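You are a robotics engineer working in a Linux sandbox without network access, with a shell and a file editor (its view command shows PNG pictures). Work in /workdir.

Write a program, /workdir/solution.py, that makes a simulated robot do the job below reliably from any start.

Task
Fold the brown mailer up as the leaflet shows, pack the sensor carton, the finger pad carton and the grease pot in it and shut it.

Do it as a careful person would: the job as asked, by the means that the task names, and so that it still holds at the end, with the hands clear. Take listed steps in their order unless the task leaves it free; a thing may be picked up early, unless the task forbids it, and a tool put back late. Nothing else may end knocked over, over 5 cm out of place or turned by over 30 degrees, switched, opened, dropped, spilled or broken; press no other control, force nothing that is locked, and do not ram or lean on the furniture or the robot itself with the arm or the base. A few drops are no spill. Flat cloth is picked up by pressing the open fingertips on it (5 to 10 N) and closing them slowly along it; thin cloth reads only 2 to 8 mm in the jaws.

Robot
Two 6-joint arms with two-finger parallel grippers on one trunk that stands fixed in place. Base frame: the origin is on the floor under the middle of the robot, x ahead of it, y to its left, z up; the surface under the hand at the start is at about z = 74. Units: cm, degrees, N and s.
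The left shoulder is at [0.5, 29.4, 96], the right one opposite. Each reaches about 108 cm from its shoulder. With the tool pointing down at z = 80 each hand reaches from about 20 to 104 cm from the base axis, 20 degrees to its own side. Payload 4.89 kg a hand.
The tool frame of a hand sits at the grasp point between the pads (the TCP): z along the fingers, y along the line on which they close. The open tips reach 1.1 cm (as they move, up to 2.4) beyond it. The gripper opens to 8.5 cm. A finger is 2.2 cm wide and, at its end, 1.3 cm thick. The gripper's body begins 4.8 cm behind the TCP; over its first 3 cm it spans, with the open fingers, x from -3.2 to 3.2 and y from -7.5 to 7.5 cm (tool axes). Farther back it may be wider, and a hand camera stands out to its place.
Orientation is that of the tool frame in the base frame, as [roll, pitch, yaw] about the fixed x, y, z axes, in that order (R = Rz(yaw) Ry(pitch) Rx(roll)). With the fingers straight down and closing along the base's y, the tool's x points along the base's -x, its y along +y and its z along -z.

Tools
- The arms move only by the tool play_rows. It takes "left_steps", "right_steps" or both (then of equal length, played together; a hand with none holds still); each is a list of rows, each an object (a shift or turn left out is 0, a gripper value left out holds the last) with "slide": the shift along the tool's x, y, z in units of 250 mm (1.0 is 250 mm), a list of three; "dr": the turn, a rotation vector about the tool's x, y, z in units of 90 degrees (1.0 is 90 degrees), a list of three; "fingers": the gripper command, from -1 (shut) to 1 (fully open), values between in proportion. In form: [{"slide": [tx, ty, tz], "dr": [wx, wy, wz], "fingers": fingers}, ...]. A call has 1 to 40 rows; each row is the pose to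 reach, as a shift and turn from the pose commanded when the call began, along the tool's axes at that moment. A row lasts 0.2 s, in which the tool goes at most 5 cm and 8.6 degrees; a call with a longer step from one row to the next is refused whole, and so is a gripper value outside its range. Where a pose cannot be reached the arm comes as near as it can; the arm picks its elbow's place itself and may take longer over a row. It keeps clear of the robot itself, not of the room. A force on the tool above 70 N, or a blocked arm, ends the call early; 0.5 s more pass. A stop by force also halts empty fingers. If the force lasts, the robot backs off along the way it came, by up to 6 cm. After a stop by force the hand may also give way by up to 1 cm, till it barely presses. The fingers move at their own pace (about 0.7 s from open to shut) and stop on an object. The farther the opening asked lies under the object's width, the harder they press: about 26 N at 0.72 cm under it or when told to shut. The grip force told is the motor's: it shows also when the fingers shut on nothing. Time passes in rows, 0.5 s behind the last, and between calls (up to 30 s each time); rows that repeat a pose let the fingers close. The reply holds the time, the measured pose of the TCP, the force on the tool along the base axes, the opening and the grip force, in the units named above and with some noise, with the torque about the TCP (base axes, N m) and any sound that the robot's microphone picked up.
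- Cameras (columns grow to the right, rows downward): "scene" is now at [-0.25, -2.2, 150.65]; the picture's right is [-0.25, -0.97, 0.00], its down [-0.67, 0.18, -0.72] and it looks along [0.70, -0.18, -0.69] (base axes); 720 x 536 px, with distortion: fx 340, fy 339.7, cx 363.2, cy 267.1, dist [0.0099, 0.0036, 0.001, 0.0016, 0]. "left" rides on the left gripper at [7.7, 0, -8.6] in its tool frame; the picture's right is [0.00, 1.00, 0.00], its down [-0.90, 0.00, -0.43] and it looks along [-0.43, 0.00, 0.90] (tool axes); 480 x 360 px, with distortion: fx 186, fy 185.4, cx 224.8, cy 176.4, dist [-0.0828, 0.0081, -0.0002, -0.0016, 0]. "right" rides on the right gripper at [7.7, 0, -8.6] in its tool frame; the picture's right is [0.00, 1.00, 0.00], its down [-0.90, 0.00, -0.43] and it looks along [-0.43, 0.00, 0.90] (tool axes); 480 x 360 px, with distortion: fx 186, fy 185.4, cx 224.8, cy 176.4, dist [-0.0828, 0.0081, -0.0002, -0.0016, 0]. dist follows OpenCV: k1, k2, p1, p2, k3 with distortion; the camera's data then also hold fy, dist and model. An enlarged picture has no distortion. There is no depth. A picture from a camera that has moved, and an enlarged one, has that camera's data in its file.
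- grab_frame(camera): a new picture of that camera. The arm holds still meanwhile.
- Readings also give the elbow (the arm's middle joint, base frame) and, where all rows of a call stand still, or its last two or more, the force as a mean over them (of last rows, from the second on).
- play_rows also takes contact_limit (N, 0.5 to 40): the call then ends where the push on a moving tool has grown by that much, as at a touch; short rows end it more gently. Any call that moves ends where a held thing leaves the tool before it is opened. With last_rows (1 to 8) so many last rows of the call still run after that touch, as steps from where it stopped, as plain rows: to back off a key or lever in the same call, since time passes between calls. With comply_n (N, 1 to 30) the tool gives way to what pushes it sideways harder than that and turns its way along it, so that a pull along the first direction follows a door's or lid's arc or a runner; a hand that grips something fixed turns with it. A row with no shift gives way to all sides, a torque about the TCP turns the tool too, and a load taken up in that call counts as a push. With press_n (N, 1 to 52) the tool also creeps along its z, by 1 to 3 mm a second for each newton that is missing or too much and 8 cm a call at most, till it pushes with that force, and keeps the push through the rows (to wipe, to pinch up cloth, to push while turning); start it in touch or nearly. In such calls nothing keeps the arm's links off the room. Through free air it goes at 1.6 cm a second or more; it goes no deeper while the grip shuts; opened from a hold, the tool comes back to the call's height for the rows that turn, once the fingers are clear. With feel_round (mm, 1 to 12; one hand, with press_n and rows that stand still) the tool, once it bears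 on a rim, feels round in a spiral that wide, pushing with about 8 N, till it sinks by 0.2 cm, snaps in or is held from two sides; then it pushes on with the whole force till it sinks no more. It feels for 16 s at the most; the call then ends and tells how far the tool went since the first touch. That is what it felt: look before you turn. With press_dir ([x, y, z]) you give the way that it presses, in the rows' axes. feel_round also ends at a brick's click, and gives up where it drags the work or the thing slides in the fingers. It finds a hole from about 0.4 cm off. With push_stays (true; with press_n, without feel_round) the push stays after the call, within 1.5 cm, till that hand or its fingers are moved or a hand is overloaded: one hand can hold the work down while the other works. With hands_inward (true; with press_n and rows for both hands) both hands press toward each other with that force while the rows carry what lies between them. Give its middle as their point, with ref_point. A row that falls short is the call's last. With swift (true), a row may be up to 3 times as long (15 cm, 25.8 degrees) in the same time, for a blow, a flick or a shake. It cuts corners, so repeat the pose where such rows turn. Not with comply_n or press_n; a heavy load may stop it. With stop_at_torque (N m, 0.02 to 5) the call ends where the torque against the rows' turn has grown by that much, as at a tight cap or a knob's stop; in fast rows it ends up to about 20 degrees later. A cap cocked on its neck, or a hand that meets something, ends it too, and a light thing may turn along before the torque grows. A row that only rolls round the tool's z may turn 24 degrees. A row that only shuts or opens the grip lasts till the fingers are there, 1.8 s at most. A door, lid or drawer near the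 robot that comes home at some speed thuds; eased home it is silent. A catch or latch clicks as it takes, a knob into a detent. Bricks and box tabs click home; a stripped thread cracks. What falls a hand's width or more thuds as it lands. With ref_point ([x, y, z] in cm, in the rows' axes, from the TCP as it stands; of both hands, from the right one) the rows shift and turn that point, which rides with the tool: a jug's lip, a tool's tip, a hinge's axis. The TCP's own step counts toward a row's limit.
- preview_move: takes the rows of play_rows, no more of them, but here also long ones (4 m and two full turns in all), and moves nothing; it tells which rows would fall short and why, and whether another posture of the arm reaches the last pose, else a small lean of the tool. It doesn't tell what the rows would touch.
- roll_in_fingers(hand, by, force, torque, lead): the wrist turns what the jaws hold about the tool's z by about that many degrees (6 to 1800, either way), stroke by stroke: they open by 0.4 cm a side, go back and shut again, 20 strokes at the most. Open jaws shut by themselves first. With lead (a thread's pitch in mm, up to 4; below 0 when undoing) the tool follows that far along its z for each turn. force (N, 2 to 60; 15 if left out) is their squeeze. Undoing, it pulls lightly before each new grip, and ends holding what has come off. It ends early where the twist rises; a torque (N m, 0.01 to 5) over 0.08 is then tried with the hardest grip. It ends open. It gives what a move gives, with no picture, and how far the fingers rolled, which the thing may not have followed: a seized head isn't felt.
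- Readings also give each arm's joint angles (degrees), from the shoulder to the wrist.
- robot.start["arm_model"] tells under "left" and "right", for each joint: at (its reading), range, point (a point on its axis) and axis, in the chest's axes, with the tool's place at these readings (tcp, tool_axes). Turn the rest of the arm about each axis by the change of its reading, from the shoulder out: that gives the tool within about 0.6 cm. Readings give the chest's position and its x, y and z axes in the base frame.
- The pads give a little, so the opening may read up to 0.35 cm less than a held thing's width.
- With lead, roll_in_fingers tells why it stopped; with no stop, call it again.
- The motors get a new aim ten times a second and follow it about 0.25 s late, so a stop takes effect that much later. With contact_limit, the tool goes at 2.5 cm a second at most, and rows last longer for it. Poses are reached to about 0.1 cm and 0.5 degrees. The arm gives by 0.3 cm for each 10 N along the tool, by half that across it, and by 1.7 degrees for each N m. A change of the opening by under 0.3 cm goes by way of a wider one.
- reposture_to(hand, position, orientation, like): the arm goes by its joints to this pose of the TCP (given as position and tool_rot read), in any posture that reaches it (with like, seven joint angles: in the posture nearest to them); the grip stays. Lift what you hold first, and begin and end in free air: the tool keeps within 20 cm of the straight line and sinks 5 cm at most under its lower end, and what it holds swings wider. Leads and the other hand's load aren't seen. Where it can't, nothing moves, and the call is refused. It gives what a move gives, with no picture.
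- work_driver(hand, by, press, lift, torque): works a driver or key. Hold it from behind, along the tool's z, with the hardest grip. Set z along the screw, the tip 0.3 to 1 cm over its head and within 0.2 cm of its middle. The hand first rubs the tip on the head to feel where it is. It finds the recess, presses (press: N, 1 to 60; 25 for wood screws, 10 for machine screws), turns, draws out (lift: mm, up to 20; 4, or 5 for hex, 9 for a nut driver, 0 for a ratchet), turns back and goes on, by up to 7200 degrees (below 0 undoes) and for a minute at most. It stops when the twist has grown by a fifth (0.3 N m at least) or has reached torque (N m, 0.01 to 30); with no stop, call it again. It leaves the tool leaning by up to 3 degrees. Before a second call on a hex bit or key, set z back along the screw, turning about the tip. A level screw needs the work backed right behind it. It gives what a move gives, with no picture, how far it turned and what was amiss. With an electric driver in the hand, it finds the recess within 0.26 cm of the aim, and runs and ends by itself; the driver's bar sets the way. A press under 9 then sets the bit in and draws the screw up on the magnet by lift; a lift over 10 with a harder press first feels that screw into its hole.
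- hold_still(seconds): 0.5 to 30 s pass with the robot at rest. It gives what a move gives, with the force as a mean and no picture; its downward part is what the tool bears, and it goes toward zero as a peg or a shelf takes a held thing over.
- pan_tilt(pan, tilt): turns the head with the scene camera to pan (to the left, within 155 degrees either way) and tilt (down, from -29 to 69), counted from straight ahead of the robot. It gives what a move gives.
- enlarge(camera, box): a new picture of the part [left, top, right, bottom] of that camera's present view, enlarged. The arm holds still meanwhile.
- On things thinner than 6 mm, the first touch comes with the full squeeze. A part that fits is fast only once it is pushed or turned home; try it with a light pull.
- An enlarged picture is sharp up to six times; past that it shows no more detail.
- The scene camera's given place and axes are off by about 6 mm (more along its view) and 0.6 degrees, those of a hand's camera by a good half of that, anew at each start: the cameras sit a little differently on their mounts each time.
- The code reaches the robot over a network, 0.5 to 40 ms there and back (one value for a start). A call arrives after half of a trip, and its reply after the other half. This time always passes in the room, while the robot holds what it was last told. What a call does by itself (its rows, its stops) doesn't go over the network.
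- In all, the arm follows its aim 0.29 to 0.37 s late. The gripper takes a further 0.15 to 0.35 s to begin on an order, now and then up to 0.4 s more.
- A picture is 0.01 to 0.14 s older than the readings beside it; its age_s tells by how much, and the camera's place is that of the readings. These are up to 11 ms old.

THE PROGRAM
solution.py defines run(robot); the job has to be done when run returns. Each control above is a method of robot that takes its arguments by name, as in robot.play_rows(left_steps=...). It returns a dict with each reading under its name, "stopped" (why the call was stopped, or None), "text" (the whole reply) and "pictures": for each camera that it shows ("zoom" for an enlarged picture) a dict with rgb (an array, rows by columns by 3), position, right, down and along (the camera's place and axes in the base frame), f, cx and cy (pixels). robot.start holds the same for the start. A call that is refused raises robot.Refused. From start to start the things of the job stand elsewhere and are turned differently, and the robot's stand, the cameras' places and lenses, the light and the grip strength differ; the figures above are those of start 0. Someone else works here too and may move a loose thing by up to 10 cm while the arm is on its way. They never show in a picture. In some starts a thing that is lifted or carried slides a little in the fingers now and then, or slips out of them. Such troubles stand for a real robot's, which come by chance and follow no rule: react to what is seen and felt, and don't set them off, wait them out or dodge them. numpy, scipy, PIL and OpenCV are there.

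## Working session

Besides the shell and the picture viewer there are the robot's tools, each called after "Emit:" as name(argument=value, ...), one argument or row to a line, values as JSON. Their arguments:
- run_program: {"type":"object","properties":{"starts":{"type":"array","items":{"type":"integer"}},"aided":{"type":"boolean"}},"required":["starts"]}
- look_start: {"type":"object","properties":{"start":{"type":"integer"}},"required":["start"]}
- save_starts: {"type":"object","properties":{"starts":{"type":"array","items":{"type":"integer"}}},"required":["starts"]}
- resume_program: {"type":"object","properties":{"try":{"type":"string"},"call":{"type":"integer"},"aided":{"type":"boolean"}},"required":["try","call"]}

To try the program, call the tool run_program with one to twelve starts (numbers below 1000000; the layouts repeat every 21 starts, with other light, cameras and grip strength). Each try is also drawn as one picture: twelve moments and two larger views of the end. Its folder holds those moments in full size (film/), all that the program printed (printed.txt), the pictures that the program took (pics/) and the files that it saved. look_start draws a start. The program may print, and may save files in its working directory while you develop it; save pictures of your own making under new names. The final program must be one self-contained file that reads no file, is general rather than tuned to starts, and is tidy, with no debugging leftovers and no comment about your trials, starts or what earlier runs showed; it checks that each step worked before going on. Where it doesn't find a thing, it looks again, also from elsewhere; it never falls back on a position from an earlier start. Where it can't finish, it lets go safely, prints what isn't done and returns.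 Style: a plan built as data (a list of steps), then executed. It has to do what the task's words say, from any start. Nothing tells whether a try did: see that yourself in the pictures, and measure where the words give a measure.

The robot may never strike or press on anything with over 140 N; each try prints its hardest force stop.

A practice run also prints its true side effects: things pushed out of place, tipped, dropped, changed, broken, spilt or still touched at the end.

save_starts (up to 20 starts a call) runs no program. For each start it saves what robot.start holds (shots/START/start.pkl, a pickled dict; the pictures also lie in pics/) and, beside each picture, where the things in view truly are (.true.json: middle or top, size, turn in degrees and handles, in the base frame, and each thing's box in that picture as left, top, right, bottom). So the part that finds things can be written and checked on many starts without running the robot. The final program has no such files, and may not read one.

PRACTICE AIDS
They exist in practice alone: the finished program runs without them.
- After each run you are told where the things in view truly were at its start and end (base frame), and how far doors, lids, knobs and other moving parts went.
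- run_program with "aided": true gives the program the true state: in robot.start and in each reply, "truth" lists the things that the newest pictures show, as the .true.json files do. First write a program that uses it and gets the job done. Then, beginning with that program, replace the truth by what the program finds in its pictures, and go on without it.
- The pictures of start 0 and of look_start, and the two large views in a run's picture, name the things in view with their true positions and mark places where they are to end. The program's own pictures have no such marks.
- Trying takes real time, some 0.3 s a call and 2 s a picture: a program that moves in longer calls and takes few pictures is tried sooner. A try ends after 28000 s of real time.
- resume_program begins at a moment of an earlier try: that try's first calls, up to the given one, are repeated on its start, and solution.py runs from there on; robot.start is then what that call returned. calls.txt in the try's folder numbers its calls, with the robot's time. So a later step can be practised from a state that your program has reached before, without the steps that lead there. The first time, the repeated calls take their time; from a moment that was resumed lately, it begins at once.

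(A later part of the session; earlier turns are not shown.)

```bash
cd /workdir; ls; wc -l solution.py; cmp solution.py dev/solution_final1.py && echo same; head -60 solution.py
```

```text
__pycache__
bev.py
build
dev
dt
exp
geo0.py
lg
m0.png
m1.png
mk
mont.py
ot
pics
rect.py
rect_raw.png
runs
sec
shots
show_true.py
solution.py
src
src_042
src_046
src_050
src_053
src_055
src_057
src_058
src_062
src_final
start0
sub.py
v.png
v2.png
2013 solution.py
same
"""Folds the brown mailer, packs the two cartons and the grease pot in it and shuts it.

Lengths are in cm, angles in degrees and forces in N. The mailer's frame has its origin on the table under the middle
of the mailer's floor, u along the long walls and v toward the lid. A side is 1 (right) or -1 (left); it names a hand
and, once the mailer faces the robot, the end of the mailer that this hand works on.
"""
import itertools
import math
import re
from collections import namedtuple

import cv2
import numpy as np
from scipy import ndimage
from scipy.spatial import KDTree
from scipy.spatial.transform import Rotation


class Trouble(Exception):
    """A move or a step did not do what it should."""


# ---------------------------------------------------------------------------------------------------------- geometry

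UP = np.array([0., 0., 1.])
FRONT = (0, -1)
RIGHT, LEFT = 1, -1
NAMES = {RIGHT: 'right', LEFT: 'left'}
TABLE_HEIGHT = 74.


def sin(deg):
    return np.sin(np.radians(deg))


def cos(deg):
    return np.cos(np.radians(deg))


def heading(vector):
    return math.degrees(math.atan2(vector[1], vector[0]))


def wrap(deg, period=360):
    return (deg + period / 2) % period - period / 2


def unit(vector):
    return np.asarray(vector, float) / np.linalg.norm(vector)


def turn(axis, deg):
    """The rotation matrix about an axis."""
    return cv2.Rodrigues(unit(axis) * math.radians(deg))[0]


def rotation_between(a, b):
    """The rotation vector, along the axes a, that turns them into the axes b."""
    return Rotation.from_matrix(a.T @ b).as_rotvec(degrees=True)
```

Emit:
run_program(
  starts=[400,401,402,403,404,405,406,407,408,409,410,411],
  aided=false,
)

```text
start 400: the program ran to its end; ended at 1160 s after 474 calls; force stops 0; side effects: none; picture: runs/063_start400/film.png
truly, at the start (base frame, cm): brown mailer middle [79.1, -15.8, 74.1], turned -148.0 degrees; sensor carton middle [98.4, -2.8, 75.1], turned -44.0 degrees; brown mailer inside top [79.3, -16.1, 74.2], turned -148.0 degrees; finger pad carton middle [104.3, -12.3, 75.0], turned -82.0 degrees; grease pot middle [59.4, -43.9, 75.2], turned -5.0 degrees; brown mailer right lid wing middle [78.6, -34.2, 74.1], turned to 0.0 degrees (shut 90.0, open 0.0); brown mailer right back ear middle [73.7, -28.0, 74.1], turned to 0.0 degrees (shut 90.0, open 0.0); brown mailer right inner wall middle [64.4, -24.9, 74.1], turned to -0.0 degrees (shut 90.0, open 0.0); brown mailer right wall top middle [66.7, -23.4, 74.1], turned to -0.0 degrees (shut 90.0, open 0.0); brown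 mailer right outer wall middle [69.1, -21.9, 74.1], turned to -0.0 degrees (shut 90.0, open 0.0); brown mailer lid middle [87.2, -28.7, 74.1], turned to -0.0 degrees (shut 90.0, open 0.0); brown mailer tuck flap middle [91.0, -34.9, 74.1], turned to -0.0 degrees (shut 90.0, open 0.0); brown mailer back wall middle [83.2, -22.3, 74.1], turned to -0.0 degrees (shut 90.0, open 0.0); brown mailer right front ear middle [65.7, -15.2, 74.1], turned to -0.0 degrees (shut 90.0, open 0.0); mailer leaflet middle [105.0, -43.3, 87.3], turned -143.0 degrees; brown mailer front wall middle [75.0, -9.2, 74.1], turned to 0.0 degrees (shut 90.0, open 0.0)
truly, at the end (base frame, cm): brown mailer middle [65.7, -24.3, 74.1], turned -104.0 degrees; brown mailer right wall top middle [63.4, -32.9, 79.3], turned to 91.9 degrees (shut 90.0, open 0.0); brown mailer right outer wall middle [63.4, -33.1, 76.7], turned to 89.5 degrees (shut 90.0, open 0.0); brown mailer right lid wing middle [63.5, -32.3, 77.2], turned to 89.0 degrees (shut 90.0, open 0.0); brown mailer right inner wall middle [63.5, -32.6, 76.8], turned to 87.3 degrees (shut 90.0, open 0.0); shallow arm cover middle [73.5, 52.3, 76.3], turned -135.0 degrees; brown mailer lid middle [65.6, -24.3, 79.1], turned to 90.7 degrees (shut 90.0, open 0.0); brown mailer front wall middle [60.7, -23.0, 76.7], turned to 89.0 degrees (shut 90.0, open 0.0); brown mailer tuck flap middle [60.9, -23.0, 76.6], turned to 88.8 degrees (shut 90.0, open 0.0); brown mailer back wall middle [70.5, -25.5, 76.7], turned to 91.5 degrees (shut 90.0, open 0.0)
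truly, parts that move: brown mailer right lid wing turns from 90 (shut) to 0 (open) degrees: 0 at the start, 0 to 150.2 on the way, 89 at the end; brown mailer right back ear turns from 90 (shut) to 0 (open) degrees: 0 at the start, -38.2 to 157.6 on the way, 89.5 at the end; brown mailer right inner wall turns from 90 (shut) to 0 (open) degrees: -0 at the start, -42.4 to 105.7 on the way, 87.3 at the end; brown mailer right wall top turns from 90 (shut) to 0 (open) degrees: -0 at the start, -0 to 111.9 on the way, 91.9 at the end; brown mailer right outer wall turns from 90 (shut) to 0 (open) degrees: -0 at the start, -0.2 to 90.5 on the way, 89.5 at the end; brown mailer lid turns from 90 (shut) to 0 (open) degrees: -0 at the start, -72 to 90.9 on the way, 90.7 at the end; brown mailer tuck flap turns from 90 (shut) to 0 (open) degrees: -0 at the start, -1.4 to 139.6 on the way, 88.8 at the end; brown mailer back wall turns from 90 (shut) to 0 (open) degrees: -0 at the start, -0 to 160.3 on the way, 91.5 at the end
The mailer is folded, packed and shut.

start 401: the program ran to its end; ended at 1104 s after 447 calls; force stops 0; side effects: none; picture: runs/063_start401/film.png
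truly, at the start (base frame, cm): brown mailer middle [55.7, 56.0, 74.1], turned -136.0 degrees; sensor carton middle [47.3, 74.8, 75.1], turned 6.0 degrees; brown mailer inside top [55.9, 55.7, 74.2], turned -136.0 degrees; finger pad carton middle [59.7, 80.1, 75.0], turned 99.0 degrees; grease pot middle [47.0, 13.1, 75.2], turned -55.0 degrees; brown mailer right front ear middle [42.5, 53.9, 74.1], turned to -0.0 degrees (shut 90.0, open 0.0); brown mailer right wall top middle [45.1, 46.0, 74.1], turned to -0.0 degrees (shut 90.0, open 0.0); brown mailer right outer wall middle [47.2, 48.0, 74.1], turned to -0.0 degrees (shut 90.0, open 0.0); brown mailer right inner wall middle [43.1, 44.1, 74.1], turned to -0.0 degrees (shut 90.0, open 0.0); brown mailer front wall middle [50.4, 61.6, 74.1], turned to 0.0 degrees (shut 90.0, open 0.0); brown mailer right back ear middle [52.8, 43.0, 74.1], turned to 0.0 degrees (shut 90.0, open 0.0); brown mailer back wall middle [61.0, 50.4, 74.1], turned to -0.0 degrees (shut 90.0, open 0.0); brown mailer right lid wing middle [58.9, 37.8, 74.1], turned to 0.0 degrees (shut 90.0, open 0.0); brown mailer left front ear middle [58.5, 69.1, 74.1], turned to -0.0 degrees (shut 90.0, open 0.0); brown mailer left outer wall middle [64.1, 64.1, 74.1], turned to -0.0 degrees (shut 90.0, open 0.0); brown mailer lid middle [66.2, 45.0, 74.1], turned to -0.0 degrees (shut 90.0, open 0.0)
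truly, at the end (base frame, cm): brown mailer middle [51.8, 22.5, 74.1], turned -76.0 degrees; sensor carton middle [53.4, 17.6, 75.3], turned -77.0 degrees; grease pot middle [52.1, 22.8, 75.4], turned -19.0 degrees; brown mailer left wall top middle [49.6, 31.1, 79.3], turned to 91.7 degrees (shut 90.0, open 0.0); brown mailer left outer wall middle [49.6, 31.3, 76.7], turned to 89.5 degrees (shut 90.0, open 0.0); brown mailer left lid wing middle [49.7, 30.5, 77.2], turned to 89.4 degrees (shut 90.0, open 0.0); brown mailer left inner wall middle [49.7, 30.8, 76.8], turned to 87.5 degrees (shut 90.0, open 0.0); brown mailer left front ear middle [46.8, 30.3, 76.6], turned to 89.4 degrees (shut 90.0, open 0.0); brown mailer lid middle [51.8, 22.5, 79.1], turned to 90.7 degrees (shut 90.0, open 0.0); brown mailer back wall middle [56.7, 23.7, 76.7], turned to 91.5 degrees (shut 90.0, open 0.0); brown mailer tuck flap middle [47.1, 21.2, 76.6], turned to 88.8 degrees (shut 90.0, open 0.0); brown mailer front wall middle [46.9, 21.2, 76.7], turned to 89.0 degrees (shut 90.0, open 0.0); brown mailer right wall top middle [54.1, 13.9, 79.3], turned to 96.2 degrees (shut 90.0, open 0.0)
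truly, parts that move: brown mailer right front ear turns from 90 (shut) to 0 (open) degrees: -0 at the start, -64.8 to 155.6 on the way, 89.4 at the end; brown mailer right wall top turns from 90 (shut) to 0 (open) degrees: -0 at the start, -0 to 102.6 on the way, 96.2 at the end; brown mailer right outer wall turns from 90 (shut) to 0 (open) degrees: -0 at the start, -0.2 to 90.4 on the way, 89.5 at the end; brown mailer right inner wall turns from 90 (shut) to 0 (open) degrees: -0 at the start, -43 to 105.4 on the way, 83 at the end; brown mailer front wall turns from 90 (shut) to 0 (open) degrees: 0 at the start, 0 to 159 on the way, 89 at the end; brown mailer right back ear turns from 90 (shut) to 0 (open) degrees: 0 at the start, -73.6 to 152.6 on the way, 89.5 at the end; brown mailer back wall turns from 90 (shut) to 0 (open) degrees: -0 at the start, -0 to 161.7 on the way, 91.5 at the end; brown mailer right lid wing turns from 90 (shut) to 0 (open) degrees: 0 at the start, 0 to 147.6 on the way, 88.8 at the end
The mailer is folded, packed and shut.

start 402: the program ran to its end; ended at 1145 s after 472 calls; force stops 0; side effects: none; picture: runs/063_start402/film.png
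truly, at the start (base frame, cm): brown mailer middle [81.5, -19.0, 74.1], turned 43.0 degrees; sensor carton middle [86.6, 11.0, 75.1], turned 0.0 degrees; brown mailer inside top [81.2, -18.7, 74.2], turned 43.0 degrees; finger pad carton middle [91.8, 2.5, 75.0], turned -129.0 degrees; grease pot middle [47.0, -21.2, 75.2], turned 103.0 degrees; brown mailer left inner wall middle [68.9, -30.8, 74.1], turned to -0.0 degrees (shut 90.0, open 0.0); brown mailer left wall top middle [70.9, -28.9, 74.1], turned to -0.0 degrees (shut 90.0, open 0.0); brown mailer left outer wall middle [72.9, -27.0, 74.1], turned to -0.0 degrees (shut 90.0, open 0.0); brown mailer left back ear middle [68.2, -21.0, 74.1], turned to 0.0 degrees (shut 90.0, open 0.0); brown mailer tuck flap middle [66.0, -2.5, 74.1], turned to -0.0 degrees (shut 90.0, open 0.0); brown mailer left front ear middle [78.6, -32.0, 74.1], turned to -0.0 degrees (shut 90.0, open 0.0); brown mailer right lid wing middle [78.3, -0.8, 74.1], turned to 0.0 degrees (shut 90.0, open 0.0); brown mailer left lid wing middle [63.5, -14.7, 74.1], turned to 0.0 degrees (shut 90.0, open 0.0); brown mailer lid middle [71.0, -7.8, 74.1], turned to -0.0 degrees (shut 90.0, open 0.0); masking tape middle [78.0, -66.3, 75.2], turned -135.0 degrees; brown mailer right back ear middle [84.3, -5.9, 74.1], turned to 0.0 degrees (shut 90.0, open 0.0)
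truly, at the end (base frame, cm): brown mailer middle [63.9, -15.8, 74.1], turned -101.0 degrees; brown mailer right wall top middle [62.3, -24.6, 79.3], turned to 88.5 degrees (shut 90.0, open 0.0); shallow arm cover middle [70.0, 62.9, 76.3], turned -135.0 degrees; brown mailer right outer wall middle [62.3, -24.8, 76.7], turned to 89.5 degrees (shut 90.0, open 0.0); brown mailer right lid wing middle [62.3, -24.0, 77.2], turned to 88.8 degrees (shut 90.0, open 0.0); brown mailer right inner wall middle [62.4, -24.3, 76.8], turned to 90.7 degrees (shut 90.0, open 0.0)
truly, parts that move: brown mailer left inner wall turns from 90 (shut) to 0 (open) degrees: -0 at the start, -37.4 to 104.1 on the way, 89.6 at the end; brown mailer left wall top turns from 90 (shut) to 0 (open) degrees: -0 at the start, -0 to 103.1 on the way, 89.6 at the end; brown mailer left outer wall turns from 90 (shut) to 0 (open) degrees: -0 at the start, -0.3 to 90.1 on the way, 89.5 at the end; brown mailer left back ear turns from 90 (shut) to 0 (open) degrees: 0 at the start, -73.4 to 155.7 on the way, 89.5 at the end; brown mailer tuck flap turns from 90 (shut) to 0 (open) degrees: -0 at the start, -2.2 to 140 on the way, 88.7 at the end; brown mailer left front ear turns from 90 (shut) to 0 (open) degrees: -0 at the start, -64.3 to 156.9 on the way, 89.5 at the end; brown mailer right lid wing turns from 90 (shut) to 0 (open) degrees: 0 at the start, 0 to 147.4 on the way, 88.8 at the end; brown mailer left lid wing turns from 90 (shut) to 0 (open) degrees: 0 at the start, 0 to 149.1 on the way, 88.8 at the end
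The mailer is folded, packed and shut.

start 403: the program ran to its end; ended at 1181 s after 489 calls; force stops 0; side effects: none; picture: runs/063_start403/film.png
truly, at the start (base frame, cm): brown mailer middle [80.6, -10.5, 74.1], turned 150.0 degrees; sensor carton middle [88.0, 6.5, 75.1], turned 83.0 degrees; brown mailer inside top [80.4, -10.8, 74.2], turned 150.0 degrees; finger pad carton middle [105.9, 11.0, 75.0], turned -135.0 degrees; grease pot middle [69.5, -39.4, 75.2], turned 157.0 degrees; brown mailer tuck flap middle [69.5, -30.1, 74.1], turned to -0.0 degrees (shut 90.0, open 0.0); brown mailer right lid wing middle [64.1, -18.9, 74.1], turned to 0.0 degrees (shut 90.0, open 0.0); brown mailer right front ear middle [74.7, 1.5, 74.1], turned to -0.0 degrees (shut 90.0, open 0.0); brown mailer lid middle [73.1, -23.8, 74.1], turned to -0.0 degrees (shut 90.0, open 0.0); brown mailer right back ear middle [67.3, -11.6, 74.1], turned to 0.0 degrees (shut 90.0, open 0.0); brown mailer right inner wall middle [65.6, -1.9, 74.1], turned to -0.0 degrees (shut 90.0, open 0.0); brown mailer right wall top middle [68.0, -3.3, 74.1], turned to -0.0 degrees (shut 90.0, open 0.0); brown mailer back wall middle [76.8, -17.2, 74.1], turned to -0.0 degrees (shut 90.0, open 0.0); brown mailer left lid wing middle [81.8, -28.9, 74.1], turned to 0.0 degrees (shut 90.0, open 0.0); brown mailer right outer wall middle [70.4, -4.7, 74.1], turned to -0.0 degrees (shut 90.0, open 0.0); brown mailer front wall middle [84.4, -3.8, 74.1], turned to 0.0 degrees (shut 90.0, open 0.0)
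truly, at the end (base frame, cm): brown mailer middle [62.5, -17.3, 74.1], turned -101.0 degrees; brown mailer right wall top middle [60.8, -26.1, 79.3], turned to 89.8 degrees (shut 90.0, open 0.0); brown mailer right outer wall middle [60.8, -26.3, 76.7], turned to 89.5 degrees (shut 90.0, open 0.0); brown mailer right lid wing middle [60.8, -25.4, 77.2], turned to 90.0 degrees (shut 90.0, open 0.0); brown mailer right inner wall middle [60.9, -25.8, 76.8], turned to 89.4 degrees (shut 90.0, open 0.0); brown mailer lid middle [62.4, -17.3, 79.1], turned to 90.7 degrees (shut 90.0, open 0.0); brown mailer front wall middle [57.4, -16.4, 76.7], turned to 89.0 degrees (shut 90.0, open 0.0); brown mailer tuck flap middle [57.6, -16.4, 76.6], turned to 88.8 degrees (shut 90.0, open 0.0)
truly, parts that move: brown mailer tuck flap turns from 90 (shut) to 0 (open) degrees: -0 at the start, -51.1 to 138.6 on the way, 88.8 at the end; brown mailer right lid wing turns from 90 (shut) to 0 (open) degrees: 0 at the start, 0 to 151.9 on the way, 90 at the end; brown mailer right front ear turns from 90 (shut) to 0 (open) degrees: -0 at the start, -58.5 to 156 on the way, 89.4 at the end; brown mailer lid turns from 90 (shut) to 0 (open) degrees: -0 at the start, -64.9 to 90.9 on the way, 90.7 at the end; brown mailer right back ear turns from 90 (shut) to 0 (open) degrees: 0 at the start, -25.1 to 152 on the way, 89.5 at the end; brown mailer right inner wall turns from 90 (shut) to 0 (open) degrees: -0 at the start, -44.2 to 105 on the way, 89.4 at the end; brown mailer right wall top turns from 90 (shut) to 0 (open) degrees: -0 at the start, -0 to 105.7 on the way, 89.8 at the end; brown mailer back wall turns from 90 (shut) to 0 (open) degrees: -0 at the start, -0 to 154.8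 on the way, 91.5 at the end
Trying to raise the back wall: the back wall is not seen where it should stand.
The sensor carton has slipped from the fingers.
The mailer is folded, packed and shut.

start 404: the program ran to its end; ended at 1072 s after 445 calls; force stops 0; side effects: none; picture: runs/063_start404/film.png
truly, at the start (base frame, cm): brown mailer middle [71.0, -1.5, 74.1], turned -127.0 degrees; sensor carton middle [86.0, 23.7, 75.1], turned -8.0 degrees; brown mailer inside top [71.3, -1.7, 74.2], turned -127.0 degrees; finger pad carton middle [95.9, 13.8, 75.0], turned 74.0 degrees; grease pot middle [49.4, -12.4, 75.2], turned -27.0 degrees; brown mailer right inner wall middle [60.7, -15.4, 74.1], turned to -0.0 degrees (shut 90.0, open 0.0); brown mailer right wall top middle [62.3, -13.1, 74.1], turned to -0.0 degrees (shut 90.0, open 0.0); brown mailer right outer wall middle [64.0, -10.9, 74.1], turned to -0.0 degrees (shut 90.0, open 0.0); brown mailer right front ear middle [58.3, -5.9, 74.1], turned to -0.0 degrees (shut 90.0, open 0.0); brown mailer left front ear middle [71.5, 11.9, 74.1], turned to -0.0 degrees (shut 90.0, open 0.0); brown mailer right back ear middle [70.4, -14.8, 74.1], turned to 0.0 degrees (shut 90.0, open 0.0); brown mailer left inner wall middle [81.2, 12.4, 74.1], turned to -0.0 degrees (shut 90.0, open 0.0); brown mailer left wall top middle [79.6, 10.2, 74.1], turned to -0.0 degrees (shut 90.0, open 0.0); brown mailer left outer wall middle [77.9, 7.9, 74.1], turned to -0.0 degrees (shut 90.0, open 0.0); brown mailer front wall middle [64.8, 3.1, 74.1], turned to 0.0 degrees (shut 90.0, open 0.0); brown mailer right lid wing middle [77.3, -18.8, 74.1], turned to 0.0 degrees (shut 90.0, open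 0.0)
truly, at the end (base frame, cm): brown mailer middle [61.9, -9.8, 74.1], turned -105.0 degrees; shallow arm cover middle [66.5, 66.5, 76.3], turned -135.0 degrees; masking tape middle [74.5, -62.7, 75.2], turned -135.0 degrees; brown mailer right wall top middle [59.6, -18.4, 79.3], turned to 89.5 degrees (shut 90.0, open 0.0); brown mailer right outer wall middle [59.6, -18.6, 76.7], turned to 89.5 degrees (shut 90.0, open 0.0); brown mailer right front ear middle [56.7, -17.6, 76.6], turned to 89.4 degrees (shut 90.0, open 0.0); brown mailer right lid wing middle [59.7, -17.8, 77.2], turned to 89.3 degrees (shut 90.0, open 0.0); brown mailer right inner wall middle [59.7, -18.1, 76.8], turned to 89.7 degrees (shut 90.0, open 0.0)
truly, parts that move: brown mailer right inner wall turns from 90 (shut) to 0 (open) degrees: -0 at the start, -48.8 to 105.6 on the way, 89.7 at the end; brown mailer right wall top turns from 90 (shut) to 0 (open) degrees: -0 at the start, -0 to 111 on the way, 89.5 at the end; brown mailer right outer wall turns from 90 (shut) to 0 (open) degrees: -0 at the start, -0.2 to 90.2 on the way, 89.5 at the end; brown mailer right front ear turns from 90 (shut) to 0 (open) degrees: -0 at the start, -62.2 to 161.3 on the way, 89.4 at the end; brown mailer left front ear turns from 90 (shut) to 0 (open) degrees: -0 at the start, -62.2 to 153.9 on the way, 89.4 at the end; brown mailer right back ear turns from 90 (shut) to 0 (open) degrees: 0 at the start, -41.9 to 154.1 on the way, 89.5 at the end; brown mailer left inner wall turns from 90 (shut) to 0 (open) degrees: -0 at the start, -41.9 to 93.5 on the way, 89.7 at the end; brown mailer left wall top turns from 90 (shut) to 0 (open) degrees: -0 at the start, -0 to 104 on the way, 89.5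 at the end
The mailer is folded, packed and shut.

start 405: the program ran to its end; ended at 1147 s after 474 calls; force stops 0; side effects: none; picture: runs/063_start405/film.png
truly, at the start (base frame, cm): brown mailer middle [72.5, -5.3, 74.1], turned 172.0 degrees; sensor carton middle [95.1, 15.4, 75.1], turned 89.0 degrees; brown mailer inside top [72.4, -5.7, 74.2], turned 172.0 degrees; finger pad carton middle [99.5, -0.2, 75.0], turned 82.0 degrees; grease pot middle [52.8, -28.8, 75.2], turned 169.0 degrees; brown mailer tuck flap middle [69.4, -27.7, 74.1], turned to -0.0 degrees (shut 90.0, open 0.0); brown mailer right lid wing middle [60.3, -19.2, 74.1], turned to 0.0 degrees (shut 90.0, open 0.0); brown mailer lid middle [70.4, -20.5, 74.1], turned to -0.0 degrees (shut 90.0, open 0.0); brown mailer right front ear middle [62.6, 3.7, 74.1], turned to -0.0 degrees (shut 90.0, open 0.0); brown mailer right back ear middle [60.5, -11.3, 74.1], turned to 0.0 degrees (shut 90.0, open 0.0); brown mailer left lid wing middle [80.4, -22.0, 74.1], turned to 0.0 degrees (shut 90.0, open 0.0); brown mailer back wall middle [71.4, -13.0, 74.1], turned to -0.0 degrees (shut 90.0, open 0.0); brown mailer right inner wall middle [55.4, -2.9, 74.1], turned to -0.0 degrees (shut 90.0, open 0.0); brown mailer right wall top middle [58.1, -3.3, 74.1], turned to -0.0 degrees (shut 90.0, open 0.0); brown mailer right outer wall middle [60.9, -3.7, 74.1], turned to -0.0 degrees (shut 90.0, open 0.0); brown mailer front wall middle [73.5, 2.3, 74.1], turned to 0.0 degrees (shut 90.0, open 0.0)
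truly, at the end (base frame, cm): brown mailer middle [61.1, -15.2, 74.1], turned -101.0 degrees; brown mailer right wall top middle [59.4, -23.9, 79.3], turned to 89.9 degrees (shut 90.0, open 0.0); shallow arm cover middle [70.0, 62.9, 76.3], turned -135.0 degrees; brown mailer right outer wall middle [59.3, -24.2, 76.7], turned to 89.5 degrees (shut 90.0, open 0.0); brown mailer right lid wing middle [59.4, -23.3, 77.2], turned to 89.1 degrees (shut 90.0, open 0.0); brown mailer right inner wall middle [59.4, -23.7, 76.8], turned to 89.3 degrees (shut 90.0, open 0.0)
truly, parts that move: brown mailer tuck flap turns from 90 (shut) to 0 (open) degrees: -0 at the start, -2 to 137.8 on the way, 88.8 at the end; brown mailer right lid wing turns from 90 (shut) to 0 (open) degrees: 0 at the start, 0 to 150.4 on the way, 89.1 at the end; brown mailer lid turns from 90 (shut) to 0 (open) degrees: -0 at the start, -73.1 to 90.9 on the way, 90.7 at the end; brown mailer right front ear turns from 90 (shut) to 0 (open) degrees: -0 at the start, -56.3 to 150.9 on the way, 89.4 at the end; brown mailer right back ear turns from 90 (shut) to 0 (open) degrees: 0 at the start, -40.9 to 154.3 on the way, 89.5 at the end; brown mailer left lid wing turns from 90 (shut) to 0 (open) degrees: 0 at the start, 0 to 148.6 on the way, 88.8 at the end; brown mailer back wall turns from 90 (shut) to 0 (open) degrees: -0 at the start, -0 to 161.4 on the way, 91.5 at the end; brown mailer right inner wall turns from 90 (shut) to 0 (open) degrees: -0 at the start, -48.2 to 99.6 on the way, 89.3 at the end
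The finger pad carton has slipped from the fingers.
The mailer is folded, packed and shut.

start 406: the program ran to its end; ended at 1157 s after 466 calls; force stops 0; side effects: none; picture: runs/063_start406/film.png
truly, at the start (base frame, cm): brown mailer middle [67.8, -19.6, 74.1], turned 39.0 degrees; sensor carton middle [88.9, 19.5, 75.1], turned 142.0 degrees; brown mailer inside top [67.6, -19.3, 74.2], turned 39.0 degrees; finger pad carton middle [101.7, 0.2, 75.0], turned -11.0 degrees; grease pot middle [49.0, -34.5, 75.2], turned -168.0 degrees; brown mailer tuck flap middle [53.6, -2.1, 74.1], turned to -0.0 degrees (shut 90.0, open 0.0); brown mailer right lid wing middle [65.9, -1.2, 74.1], turned to 0.0 degrees (shut 90.0, open 0.0); brown mailer left front ear middle [64.1, -32.4, 74.1], turned to -0.0 degrees (shut 90.0, open 0.0); brown mailer lid middle [58.2, -7.8, 74.1], turned to -0.0 degrees (shut 90.0, open 0.0); brown mailer front wall middle [72.7, -25.6, 74.1], turned to 0.0 degrees (shut 90.0, open 0.0); brown mailer left outer wall middle [58.8, -27.0, 74.1], turned to -0.0 degrees (shut 90.0, open 0.0); brown mailer left wall top middle [56.6, -28.8, 74.1], turned to -0.0 degrees (shut 90.0, open 0.0); brown mailer left inner wall middle [54.5, -30.6, 74.1], turned to -0.0 degrees (shut 90.0, open 0.0); brown mailer right back ear middle [71.6, -6.8, 74.1], turned to 0.0 degrees (shut 90.0, open 0.0); brown mailer left back ear middle [54.5, -20.8, 74.1], turned to 0.0 degrees (shut 90.0, open 0.0); brown mailer left lid wing middle [50.2, -14.1, 74.1], turned to 0.0 degrees (shut 90.0, open 0.0)
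truly, at the end (base frame, cm): brown mailer middle [62.5, -19.3, 74.1], turned -102.0 degrees; brown mailer right wall top middle [60.7, -28.0, 79.3], turned to 88.5 degrees (shut 90.0, open 0.0); brown mailer right outer wall middle [60.6, -28.2, 76.7], turned to 89.5 degrees (shut 90.0, open 0.0); brown mailer right lid wing middle [60.7, -27.4, 77.2], turned to 88.8 degrees (shut 90.0, open 0.0); brown mailer right inner wall middle [60.7, -27.7, 76.8], turned to 90.7 degrees (shut 90.0, open 0.0); shallow arm cover middle [70.0, 62.9, 76.3], turned -135.0 degrees; brown mailer lid middle [62.5, -19.3, 79.1], turned to 90.6 degrees (shut 90.0, open 0.0); brown mailer front wall middle [57.4, -18.2, 76.7], turned to 87.7 degrees (shut 90.0, open 0.0); brown mailer tuck flap middle [57.7, -18.3, 76.6], turned to 88.9 degrees (shut 90.0, open 0.0)
truly, parts that move: brown mailer tuck flap turns from 90 (shut) to 0 (open) degrees: -0 at the start, -3.4 to 139.7 on the way, 88.9 at the end; brown mailer right lid wing turns from 90 (shut) to 0 (open) degrees: 0 at the start, 0 to 144.3 on the way, 88.8 at the end; brown mailer left front ear turns from 90 (shut) to 0 (open) degrees: -0 at the start, -52.2 to 163.3 on the way, 89.4 at the end; brown mailer lid turns from 90 (shut) to 0 (open) degrees: -0 at the start, -73.6 to 90.9 on the way, 90.6 at the end; brown mailer front wall turns from 90 (shut) to 0 (open) degrees: 0 at the start, 0 to 155.6 on the way, 87.7 at the end; brown mailer left outer wall turns from 90 (shut) to 0 (open) degrees: -0 at the start, -0.3 to 90.2 on the way, 89.5 at the end; brown mailer left wall top turns from 90 (shut) to 0 (open) degrees: -0 at the start, -0 to 102.9 on the way, 95.3 at the end; brown mailer left inner wall turns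 from 90 (shut) to 0 (open) degrees: -0 at the start, -44 to 107.3 on the way, 83.8 at the end
The mailer is folded, packed and shut.

start 407: the program ran to its end; ended at 1227 s after 510 calls; force stops 0; side effects: none; picture: runs/063_start407/film.png
truly, at the start (base frame, cm): brown mailer middle [72.0, -1.6, 74.1], turned -114.0 degrees; sensor carton middle [91.4, -0.9, 75.3], turned 163.0 degrees; brown mailer inside top [72.4, -1.7, 74.2], turned -114.0 degrees; finger pad carton middle [97.3, 21.5, 75.0], turned -96.0 degrees; grease pot middle [44.4, -16.5, 75.2], turned -28.0 degrees; brown mailer right inner wall middle [64.9, -17.3, 74.1], turned to -0.0 degrees (shut 90.0, open 0.0); brown mailer right wall top middle [66.0, -14.8, 74.1], turned to -0.0 degrees (shut 90.0, open 0.0); brown mailer right outer wall middle [67.2, -12.2, 74.1], turned to -0.0 degrees (shut 90.0, open 0.0); brown mailer left front ear middle [69.7, 11.6, 74.1], turned to -0.0 degrees (shut 90.0, open 0.0); brown mailer right front ear middle [60.6, -8.5, 74.1], turned to -0.0 degrees (shut 90.0, open 0.0); brown mailer right back ear middle [74.3, -14.7, 74.1], turned to 0.0 degrees (shut 90.0, open 0.0); brown mailer left inner wall middle [79.2, 14.2, 74.1], turned to -0.0 degrees (shut 90.0, open 0.0); brown mailer left wall top middle [78.0, 11.7, 74.1], turned to -0.0 degrees (shut 90.0, open 0.0); brown mailer right lid wing middle [81.9, -17.2, 74.1], turned to 0.0 degrees (shut 90.0, open 0.0); brown mailer left outer wall middle [76.9, 9.1, 74.1], turned to 0.0 degrees (shut 90.0, open 0.0); brown mailer front wall middle [65.0, 1.6, 74.1], turned to -0.0 degrees (shut 90.0, open 0.0)
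truly, at the end (base frame, cm): brown mailer middle [60.7, -12.3, 74.1], turned -99.0 degrees; shallow arm cover middle [66.5, 66.5, 76.3], turned -135.0 degrees; brown mailer right wall top middle [59.2, -21.1, 79.3], turned to 96.1 degrees (shut 90.0, open 0.0); brown mailer right outer wall middle [59.2, -21.3, 76.7], turned to 89.5 degrees (shut 90.0, open 0.0); masking tape middle [74.5, -62.7, 75.2], turned -135.0 degrees; brown mailer right lid wing middle [59.3, -20.4, 77.2], turned to 91.2 degrees (shut 90.0, open 0.0); brown mailer right inner wall middle [59.3, -20.8, 76.7], turned to 83.1 degrees (shut 90.0, open 0.0)
truly, parts that move: brown mailer right inner wall turns from 90 (shut) to 0 (open) degrees: -0 at the start, -58.1 to 106.8 on the way, 83.1 at the end; brown mailer right wall top turns from 90 (shut) to 0 (open) degrees: -0 at the start, -0 to 120.7 on the way, 96.1 at the end; brown mailer right outer wall turns from 90 (shut) to 0 (open) degrees: -0 at the start, -0.2 to 90.4 on the way, 89.5 at the end; brown mailer left front ear turns from 90 (shut) to 0 (open) degrees: -0 at the start, -53.3 to 159.5 on the way, 89.4 at the end; brown mailer right front ear turns from 90 (shut) to 0 (open) degrees: -0 at the start, -53.3 to 152.3 on the way, 89.4 at the end; brown mailer right back ear turns from 90 (shut) to 0 (open) degrees: 0 at the start, -37.8 to 153.2 on the way, 89.5 at the end; brown mailer left inner wall turns from 90 (shut) to 0 (open) degrees: -0 at the start, -68.3 to 104.9 on the way, 88.4 at the end; brown mailer left wall top turns from 90 (shut) to 0 (open) degrees: -0 at the start, -0 to 130.7 on the way, 90.8 at the end
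Trying to raise the back wall: the back wall is not seen where it should stand.
The sensor carton has slipped from the fingers.
The mailer is folded, packed and shut.

start 408: the program ran to its end; ended at 1011 s after 456 calls; force stops 4, the hardest at 78 N; side effects: none; picture: runs/063_start408/film.png
truly, at the start (base frame, cm): brown mailer middle [73.3, -17.4, 74.1], turned 21.0 degrees; sensor carton middle [86.5, 16.3, 75.1], turned 131.0 degrees; brown mailer inside top [73.2, -17.0, 74.2], turned 21.0 degrees; finger pad carton middle [94.0, 11.0, 75.0], turned -41.0 degrees; grease pot middle [58.9, -35.7, 75.2], turned 52.0 degrees; brown mailer left front ear middle [65.8, -28.4, 74.1], turned to -0.0 degrees (shut 90.0, open 0.0); brown mailer tuck flap middle [65.1, 3.6, 74.1], turned to -0.0 degrees (shut 90.0, open 0.0); brown mailer front wall middle [76.1, -24.5, 74.1], turned to 0.0 degrees (shut 90.0, open 0.0); brown mailer left outer wall middle [62.4, -21.6, 74.1], turned to -0.0 degrees (shut 90.0, open 0.0); brown mailer left wall top middle [59.8, -22.7, 74.1], turned to -0.0 degrees (shut 90.0, open 0.0); brown mailer left inner wall middle [57.2, -23.7, 74.1], turned to -0.0 degrees (shut 90.0, open 0.0); brown mailer right lid wing middle [77.2, 0.7, 74.1], turned to 0.0 degrees (shut 90.0, open 0.0); brown mailer lid middle [67.7, -3.2, 74.1], turned to -0.0 degrees (shut 90.0, open 0.0); brown mailer left back ear middle [60.3, -14.4, 74.1], turned to 0.0 degrees (shut 90.0, open 0.0); brown mailer right front ear middle [86.3, -20.4, 74.1], turned to -0.0 degrees (shut 90.0, open 0.0); brown mailer back wall middle [70.5, -10.2, 74.1], turned to -0.0 degrees (shut 90.0, open 0.0)
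truly, at the end (base frame, cm): brown mailer middle [53.4, -10.1, 74.3], turned -106.0 degrees; sensor carton middle [86.5, 16.3, 75.1], turned 131.0 degrees; brown mailer inside top [53.8, -10.2, 74.4], turned -106.0 degrees; finger pad carton middle [85.0, 6.1, 75.0], turned -41.0 degrees; grease pot middle [55.3, -47.1, 75.2], turned 53.0 degrees; shallow arm cover middle [70.0, 62.9, 76.3], turned -135.0 degrees; brown mailer right wall top middle [51.3, -18.1, 79.6], turned to 52.9 degrees (shut 90.0, open 0.0); brown mailer right back ear middle [57.2, -19.9, 77.1], turned to 103.6 degrees (shut 90.0, open 0.0); brown mailer right outer wall middle [51.1, -18.6, 76.9], turned to 97.0 degrees (shut 90.0, open 0.0); brown mailer right front ear middle [47.2, -16.8, 77.5], turned to 110.1 degrees (shut 90.0, open 0.0); brown mailer right lid wing middle [64.8, -23.9, 75.2], turned to -1.3 degrees (shut 90.0, open 0.0); brown mailer right inner wall middle [52.1, -15.5, 79.6], turned to 32.7 degrees (shut 90.0, open 0.0); masking tape middle [78.0, -66.3, 75.2], turned -135.0 degrees
truly, parts that move: brown mailer left front ear turns from 90 (shut) to 0 (open) degrees: -0 at the start, -57.1 to 153.2 on the way, 85.8 at the end; brown mailer tuck flap turns from 90 (shut) to 0 (open) degrees: -0 at the start, -1.5 to 140.1 on the way, 21.5 at the end; brown mailer front wall turns from 90 (shut) to 0 (open) degrees: 0 at the start, 0 to 156.9 on the way, 65.1 at the end; brown mailer left outer wall turns from 90 (shut) to 0 (open) degrees: -0 at the start, -0.2 to 90.5 on the way, 46.4 at the end; brown mailer left wall top turns from 90 (shut) to 0 (open) degrees: -0 at the start, -15.5 to 73.9 on the way, 16 at the end; brown mailer left inner wall turns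 from 90 (shut) to 0 (open) degrees: -0 at the start, -20.9 to 128.7 on the way, 72.4 at the end; brown mailer right lid wing turns from 90 (shut) to 0 (open) degrees: 0 at the start, -1.4 to 0.2 on the way, -1.3 at the end; brown mailer lid turns from 90 (shut) to 0 (open) degrees: -0 at the start, -72.3 to 7.6 on the way, -38.5 at the end
Trying to raise and crease the right side wall: the mailer has been moved.
Trying to raise and crease the right side wall: stopped in row 3 (right hand): the force on the tool passed its limit at 78 N (the readings are from after the stop); the commanded pose is now the measured one.
Trying to see that both side walls hold: stopped in row 2 (left hand): the force on the tool passed its limit at 75 N (the readings are from after the stop); the commanded pose is now the measured one.
Trying to see that both side walls hold: stopped in row 3 (left hand): the force on the tool passed its limit at 76 N (the readings are from after the stop); the commanded pose is now the measured one.
Trying to see that both side walls hold: stopped in row 9 (right hand): the force on the tool passed its limit at 75 N (the readings are from after the stop); the commanded pose is now the measured one.
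Trying to see that both side walls hold: the arms cannot take that way.
Not done: see that both side walls hold; pack the sensor carton at the right end; pack the finger pad carton at the left end; pack the grease pot between them; draw the items together; fold the lid's wings and tuck flap; shut the lid; square the front wall

start 409: the program ran to its end; ended at 1114 s after 448 calls; force stops 0; side effects: none; picture: runs/063_start409/film.png
truly, at the start (base frame, cm): brown mailer middle [66.2, -15.5, 74.1], turned -122.0 degrees; sensor carton middle [94.8, -1.0, 75.1], turned -81.0 degrees; brown mailer inside top [66.5, -15.7, 74.2], turned -122.0 degrees; finger pad carton middle [87.6, 19.1, 75.0], turned 163.0 degrees; grease pot middle [69.8, -39.6, 75.2], turned -21.0 degrees; brown mailer right lid wing middle [73.9, -32.3, 74.1], turned to 0.0 degrees (shut 90.0, open 0.0); brown mailer right back ear middle [66.7, -28.9, 74.1], turned to 0.0 degrees (shut 90.0, open 0.0); brown mailer right wall top middle [58.5, -27.8, 74.1], turned to -0.0 degrees (shut 90.0, open 0.0); brown mailer right inner wall middle [57.0, -30.2, 74.1], turned to -0.0 degrees (shut 90.0, open 0.0); brown mailer right outer wall middle [60.0, -25.4, 74.1], turned to -0.0 degrees (shut 90.0, open 0.0); brown mailer lid middle [79.1, -23.6, 74.1], turned to -0.0 degrees (shut 90.0, open 0.0); mailer leaflet middle [94.4, -38.8, 87.3], turned -129.0 degrees; brown mailer back wall middle [72.7, -19.6, 74.1], turned to -0.0 degrees (shut 90.0, open 0.0); brown mailer tuck flap middle [85.3, -27.5, 74.1], turned to -0.0 degrees (shut 90.0, open 0.0); brown mailer left inner wall middle [75.3, -0.8, 74.1], turned to -0.0 degrees (shut 90.0, open 0.0); brown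 mailer left front ear middle [65.6, -2.2, 74.1], turned to -0.0 degrees (shut 90.0, open 0.0)
truly, at the end (base frame, cm): brown mailer middle [58.5, -20.6, 74.1], turned -100.0 degrees; brown mailer right wall top middle [56.9, -29.3, 79.3], turned to 92.4 degrees (shut 90.0, open 0.0); brown mailer right outer wall middle [56.9, -29.5, 76.7], turned to 89.5 degrees (shut 90.0, open 0.0); brown mailer right lid wing middle [56.9, -28.7, 77.2], turned to 88.8 degrees (shut 90.0, open 0.0); brown mailer right inner wall middle [57.0, -29.0, 76.8], turned to 86.8 degrees (shut 90.0, open 0.0); shallow arm cover middle [66.5, 59.4, 76.3], turned -135.0 degrees; brown mailer lid middle [58.5, -20.6, 79.1], turned to 90.8 degrees (shut 90.0, open 0.0); brown mailer front wall middle [53.4, -19.6, 76.7], turned to 87.9 degrees (shut 90.0, open 0.0); brown mailer tuck flap middle [53.6, -19.7, 76.6], turned to 88.7 degrees (shut 90.0, open 0.0); brown mailer back wall middle [63.4, -21.5, 76.7], turned to 91.5 degrees (shut 90.0, open 0.0); masking tape middle [74.5, -69.8, 75.2], turned -135.0 degrees
truly, parts that move: brown mailer right lid wing turns from 90 (shut) to 0 (open) degrees: 0 at the start, 0 to 146.9 on the way, 88.8 at the end; brown mailer right back ear turns from 90 (shut) to 0 (open) degrees: 0 at the start, -28.7 to 148.4 on the way, 89.5 at the end; brown mailer right wall top turns from 90 (shut) to 0 (open) degrees: -0 at the start, -0 to 130.4 on the way, 92.4 at the end; brown mailer right inner wall turns from 90 (shut) to 0 (open) degrees: -0 at the start, -72.3 to 90.2 on the way, 86.8 at the end; brown mailer right outer wall turns from 90 (shut) to 0 (open) degrees: -0 at the start, -0.3 to 89.8 on the way, 89.5 at the end; brown mailer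 lid turns from 90 (shut) to 0 (open) degrees: -0 at the start, -67.2 to 90.9 on the way, 90.8 at the end; brown mailer back wall turns from 90 (shut) to 0 (open) degrees: -0 at the start, -0 to 156.1 on the way, 91.5 at the end; brown mailer tuck flap turns from 90 (shut) to 0 (open) degrees: -0 at the start, -2.4 to 138.4 on the way, 88.7 at the end
The mailer is folded, packed and shut.

start 410: the program ran to its end; ended at 1153 s after 460 calls; force stops 0; side effects: none; picture: runs/063_start410/film.png
truly, at the start (base frame, cm): brown mailer middle [60.6, 52.3, 74.1], turned 95.0 degrees; sensor carton middle [54.8, 79.3, 75.1], turned 178.0 degrees; brown mailer inside top [60.2, 52.2, 74.2], turned 95.0 degrees; finger pad carton middle [44.1, 76.5, 75.0], turned -173.0 degrees; grease pot middle [56.7, 16.7, 75.2], turned 169.0 degrees; brown mailer right lid wing middle [44.4, 61.2, 74.1], turned to 0.0 degrees (shut 90.0, open 0.0); brown mailer right back ear middle [52.3, 62.7, 74.1], turned to 0.0 degrees (shut 90.0, open 0.0); brown mailer tuck flap middle [38.2, 50.5, 74.1], turned to -0.0 degrees (shut 90.0, open 0.0); brown mailer right inner wall middle [59.3, 69.5, 74.1], turned to -0.0 degrees (shut 90.0, open 0.0); brown mailer right wall top middle [59.5, 66.7, 74.1], turned to -0.0 degrees (shut 90.0, open 0.0); brown mailer lid middle [45.4, 51.0, 74.1], turned to -0.0 degrees (shut 90.0, open 0.0); brown mailer right outer wall middle [59.7, 63.9, 74.1], turned to -0.0 degrees (shut 90.0, open 0.0); brown mailer left inner wall middle [62.0, 35.0, 74.1], turned to -0.0 degrees (shut 90.0, open 0.0); brown mailer back wall middle [53.0, 51.6, 74.1], turned to -0.0 degrees (shut 90.0, open 0.0); brown mailer left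 wall top middle [61.8, 37.8, 74.1], turned to -0.0 degrees (shut 90.0, open 0.0); brown mailer left lid wing middle [46.1, 40.9, 74.1], turned to 0.0 degrees (shut 90.0, open 0.0)
truly, at the end (base frame, cm): brown mailer middle [46.1, 27.8, 74.1], turned -80.0 degrees; sensor carton middle [47.3, 22.6, 75.3], turned 100.0 degrees; grease pot middle [46.3, 27.9, 75.4], turned -159.0 degrees; brown mailer left wall top middle [44.5, 36.6, 79.3], turned to 90.1 degrees (shut 90.0, open 0.0); brown mailer left lid wing middle [44.5, 35.9, 77.2], turned to 90.5 degrees (shut 90.0, open 0.0); brown mailer left outer wall middle [44.5, 36.8, 76.7], turned to 89.5 degrees (shut 90.0, open 0.0); brown mailer left inner wall middle [44.6, 36.3, 76.8], turned to 89.1 degrees (shut 90.0, open 0.0); brown mailer left front ear middle [41.6, 36.0, 76.6], turned to 89.4 degrees (shut 90.0, open 0.0); brown mailer lid middle [46.0, 27.8, 79.1], turned to 90.8 degrees (shut 90.0, open 0.0); brown mailer back wall middle [51.0, 28.7, 76.7], turned to 91.4 degrees (shut 90.0, open 0.0); brown mailer tuck flap middle [41.2, 27.0, 76.6], turned to 88.8 degrees (shut 90.0, open 0.0); brown mailer front wall middle [41.0, 26.9, 76.7], turned to 89.0 degrees (shut 90.0, open 0.0); brown mailer right wall top middle [47.6, 19.1, 79.3], turned to 89.7 degrees (shut 90.0, open 0.0); brown mailer right lid wing middle [47.4, 19.6, 77.2], turned to 88.8 degrees (shut 90.0, open 0.0); brown mailer right inner wall middle [47.6, 19.4, 76.8], turned to 89.5 degrees (shut 90.0, open 0.0); brown mailer right outer wall middle [47.7, 18.9, 76.7], turned to 89.5 degrees (shut 90.0, open 0.0)
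truly, parts that move: brown mailer right lid wing turns from 90 (shut) to 0 (open) degrees: 0 at the start, 0 to 145.3 on the way, 88.8 at the end; brown mailer right back ear turns from 90 (shut) to 0 (open) degrees: 0 at the start, -73.8 to 151.9 on the way, 89.5 at the end; brown mailer tuck flap turns from 90 (shut) to 0 (open) degrees: -0 at the start, -2.1 to 140.3 on the way, 88.8 at the end; brown mailer right inner wall turns from 90 (shut) to 0 (open) degrees: -0 at the start, -47.7 to 99 on the way, 89.5 at the end; brown mailer right wall top turns from 90 (shut) to 0 (open) degrees: -0 at the start, -0 to 107.6 on the way, 89.7 at the end; brown mailer lid turns from 90 (shut) to 0 (open) degrees: -0 at the start, -73.2 to 90.9 on the way, 90.8 at the end; brown mailer right outer wall turns from 90 (shut) to 0 (open) degrees: -0 at the start, -0.3 to 90 on the way, 89.5 at the end; brown mailer left inner wall turns from 90 (shut) to 0 (open) degrees: -0 at the start, -49.6 to 91.4 on the way, 89.1 at the end
The mailer is folded, packed and shut.

start 411: the program ran to its end; ended at 1101 s after 458 calls; force stops 0; side effects: none; picture: runs/063_start411/film.png
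truly, at the start (base frame, cm): brown mailer middle [64.6, 37.9, 74.1], turned -114.0 degrees; sensor carton middle [54.9, 72.5, 75.1], turned 137.0 degrees; brown mailer inside top [65.0, 37.7, 74.2], turned -114.0 degrees; finger pad carton middle [81.7, 70.7, 75.0], turned -57.0 degrees; grease pot middle [69.2, 6.8, 75.2], turned -130.0 degrees; brown mailer right inner wall middle [57.5, 22.1, 74.1], turned to -0.0 degrees (shut 90.0, open 0.0); brown mailer right wall top middle [58.6, 24.7, 74.1], turned to -0.0 degrees (shut 90.0, open 0.0); brown mailer front wall middle [57.6, 41.1, 74.1], turned to 0.0 degrees (shut 90.0, open 0.0); brown mailer right outer wall middle [59.8, 27.2, 74.1], turned to -0.0 degrees (shut 90.0, open 0.0); brown mailer left front ear middle [62.3, 51.1, 74.1], turned to -0.0 degrees (shut 90.0, open 0.0); brown mailer right front ear middle [53.2, 30.9, 74.1], turned to -0.0 degrees (shut 90.0, open 0.0); brown mailer right back ear middle [66.9, 24.7, 74.1], turned to 0.0 degrees (shut 90.0, open 0.0); brown mailer right lid wing middle [74.5, 22.3, 74.1], turned to 0.0 degrees (shut 90.0, open 0.0); brown mailer left outer wall middle [69.4, 48.5, 74.1], turned to -0.0 degrees (shut 90.0, open 0.0); brown mailer left wall top middle [70.6, 51.1, 74.1], turned to -0.0 degrees (shut 90.0, open 0.0); brown mailer left inner wall middle [71.7, 53.6, 74.1], turned to -0.0 degrees (shut 90.0, open 0.0)
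truly, at the end (base frame, cm): brown mailer middle [60.2, 26.3, 74.1], turned -76.0 degrees; brown mailer left wall top middle [58.1, 34.9, 79.3], turned to 92.6 degrees (shut 90.0, open 0.0); brown mailer left outer wall middle [58.0, 35.1, 76.7], turned to 89.5 degrees (shut 90.0, open 0.0); brown mailer left lid wing middle [58.1, 34.3, 77.2], turned to 89.6 degrees (shut 90.0, open 0.0); brown mailer left inner wall middle [58.2, 34.6, 76.7], turned to 86.6 degrees (shut 90.0, open 0.0); brown mailer lid middle [60.2, 26.3, 79.1], turned to 90.8 degrees (shut 90.0, open 0.0); brown mailer front wall middle [55.2, 25.1, 76.7], turned to 89.0 degrees (shut 90.0, open 0.0); brown mailer tuck flap middle [55.4, 25.1, 76.6], turned to 88.8 degrees (shut 90.0, open 0.0); brown mailer back wall middle [65.1, 27.5, 76.7], turned to 91.5 degrees (shut 90.0, open 0.0); brown mailer right wall top middle [62.3, 17.6, 79.3], turned to 88.4 degrees (shut 90.0, open 0.0); brown mailer right lid wing middle [62.0, 18.2, 77.2], turned to 88.8 degrees (shut 90.0, open 0.0); brown mailer right front ear middle [59.4, 17.0, 76.6], turned to 89.4 degrees (shut 90.0, open 0.0); brown mailer right inner wall middle [62.2, 17.9, 76.8], turned to 90.8 degrees (shut 90.0, open 0.0)
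truly, parts that move: brown mailer right inner wall turns from 90 (shut) to 0 (open) degrees: -0 at the start, -32.2 to 105.5 on the way, 90.8 at the end; brown mailer right wall top turns from 90 (shut) to 0 (open) degrees: -0 at the start, -0 to 98.4 on the way, 88.4 at the end; brown mailer front wall turns from 90 (shut) to 0 (open) degrees: 0 at the start, 0 to 156.6 on the way, 89 at the end; brown mailer right outer wall turns from 90 (shut) to 0 (open) degrees: -0 at the start, -0.3 to 90.4 on the way, 89.5 at the end; brown mailer left front ear turns from 90 (shut) to 0 (open) degrees: -0 at the start, -56.2 to 157 on the way, 89.4 at the end; brown mailer right front ear turns from 90 (shut) to 0 (open) degrees: -0 at the start, -56.2 to 154.5 on the way, 89.4 at the end; brown mailer right back ear turns from 90 (shut) to 0 (open) degrees: 0 at the start, -73.7 to 151.5 on the way, 89.5 at the end; brown mailer right lid wing turns from 90 (shut) to 0 (open) degrees: 0 at the start, 0 to 149.5 on the way, 88.8 at the end
The mailer is folded, packed and shut.
```

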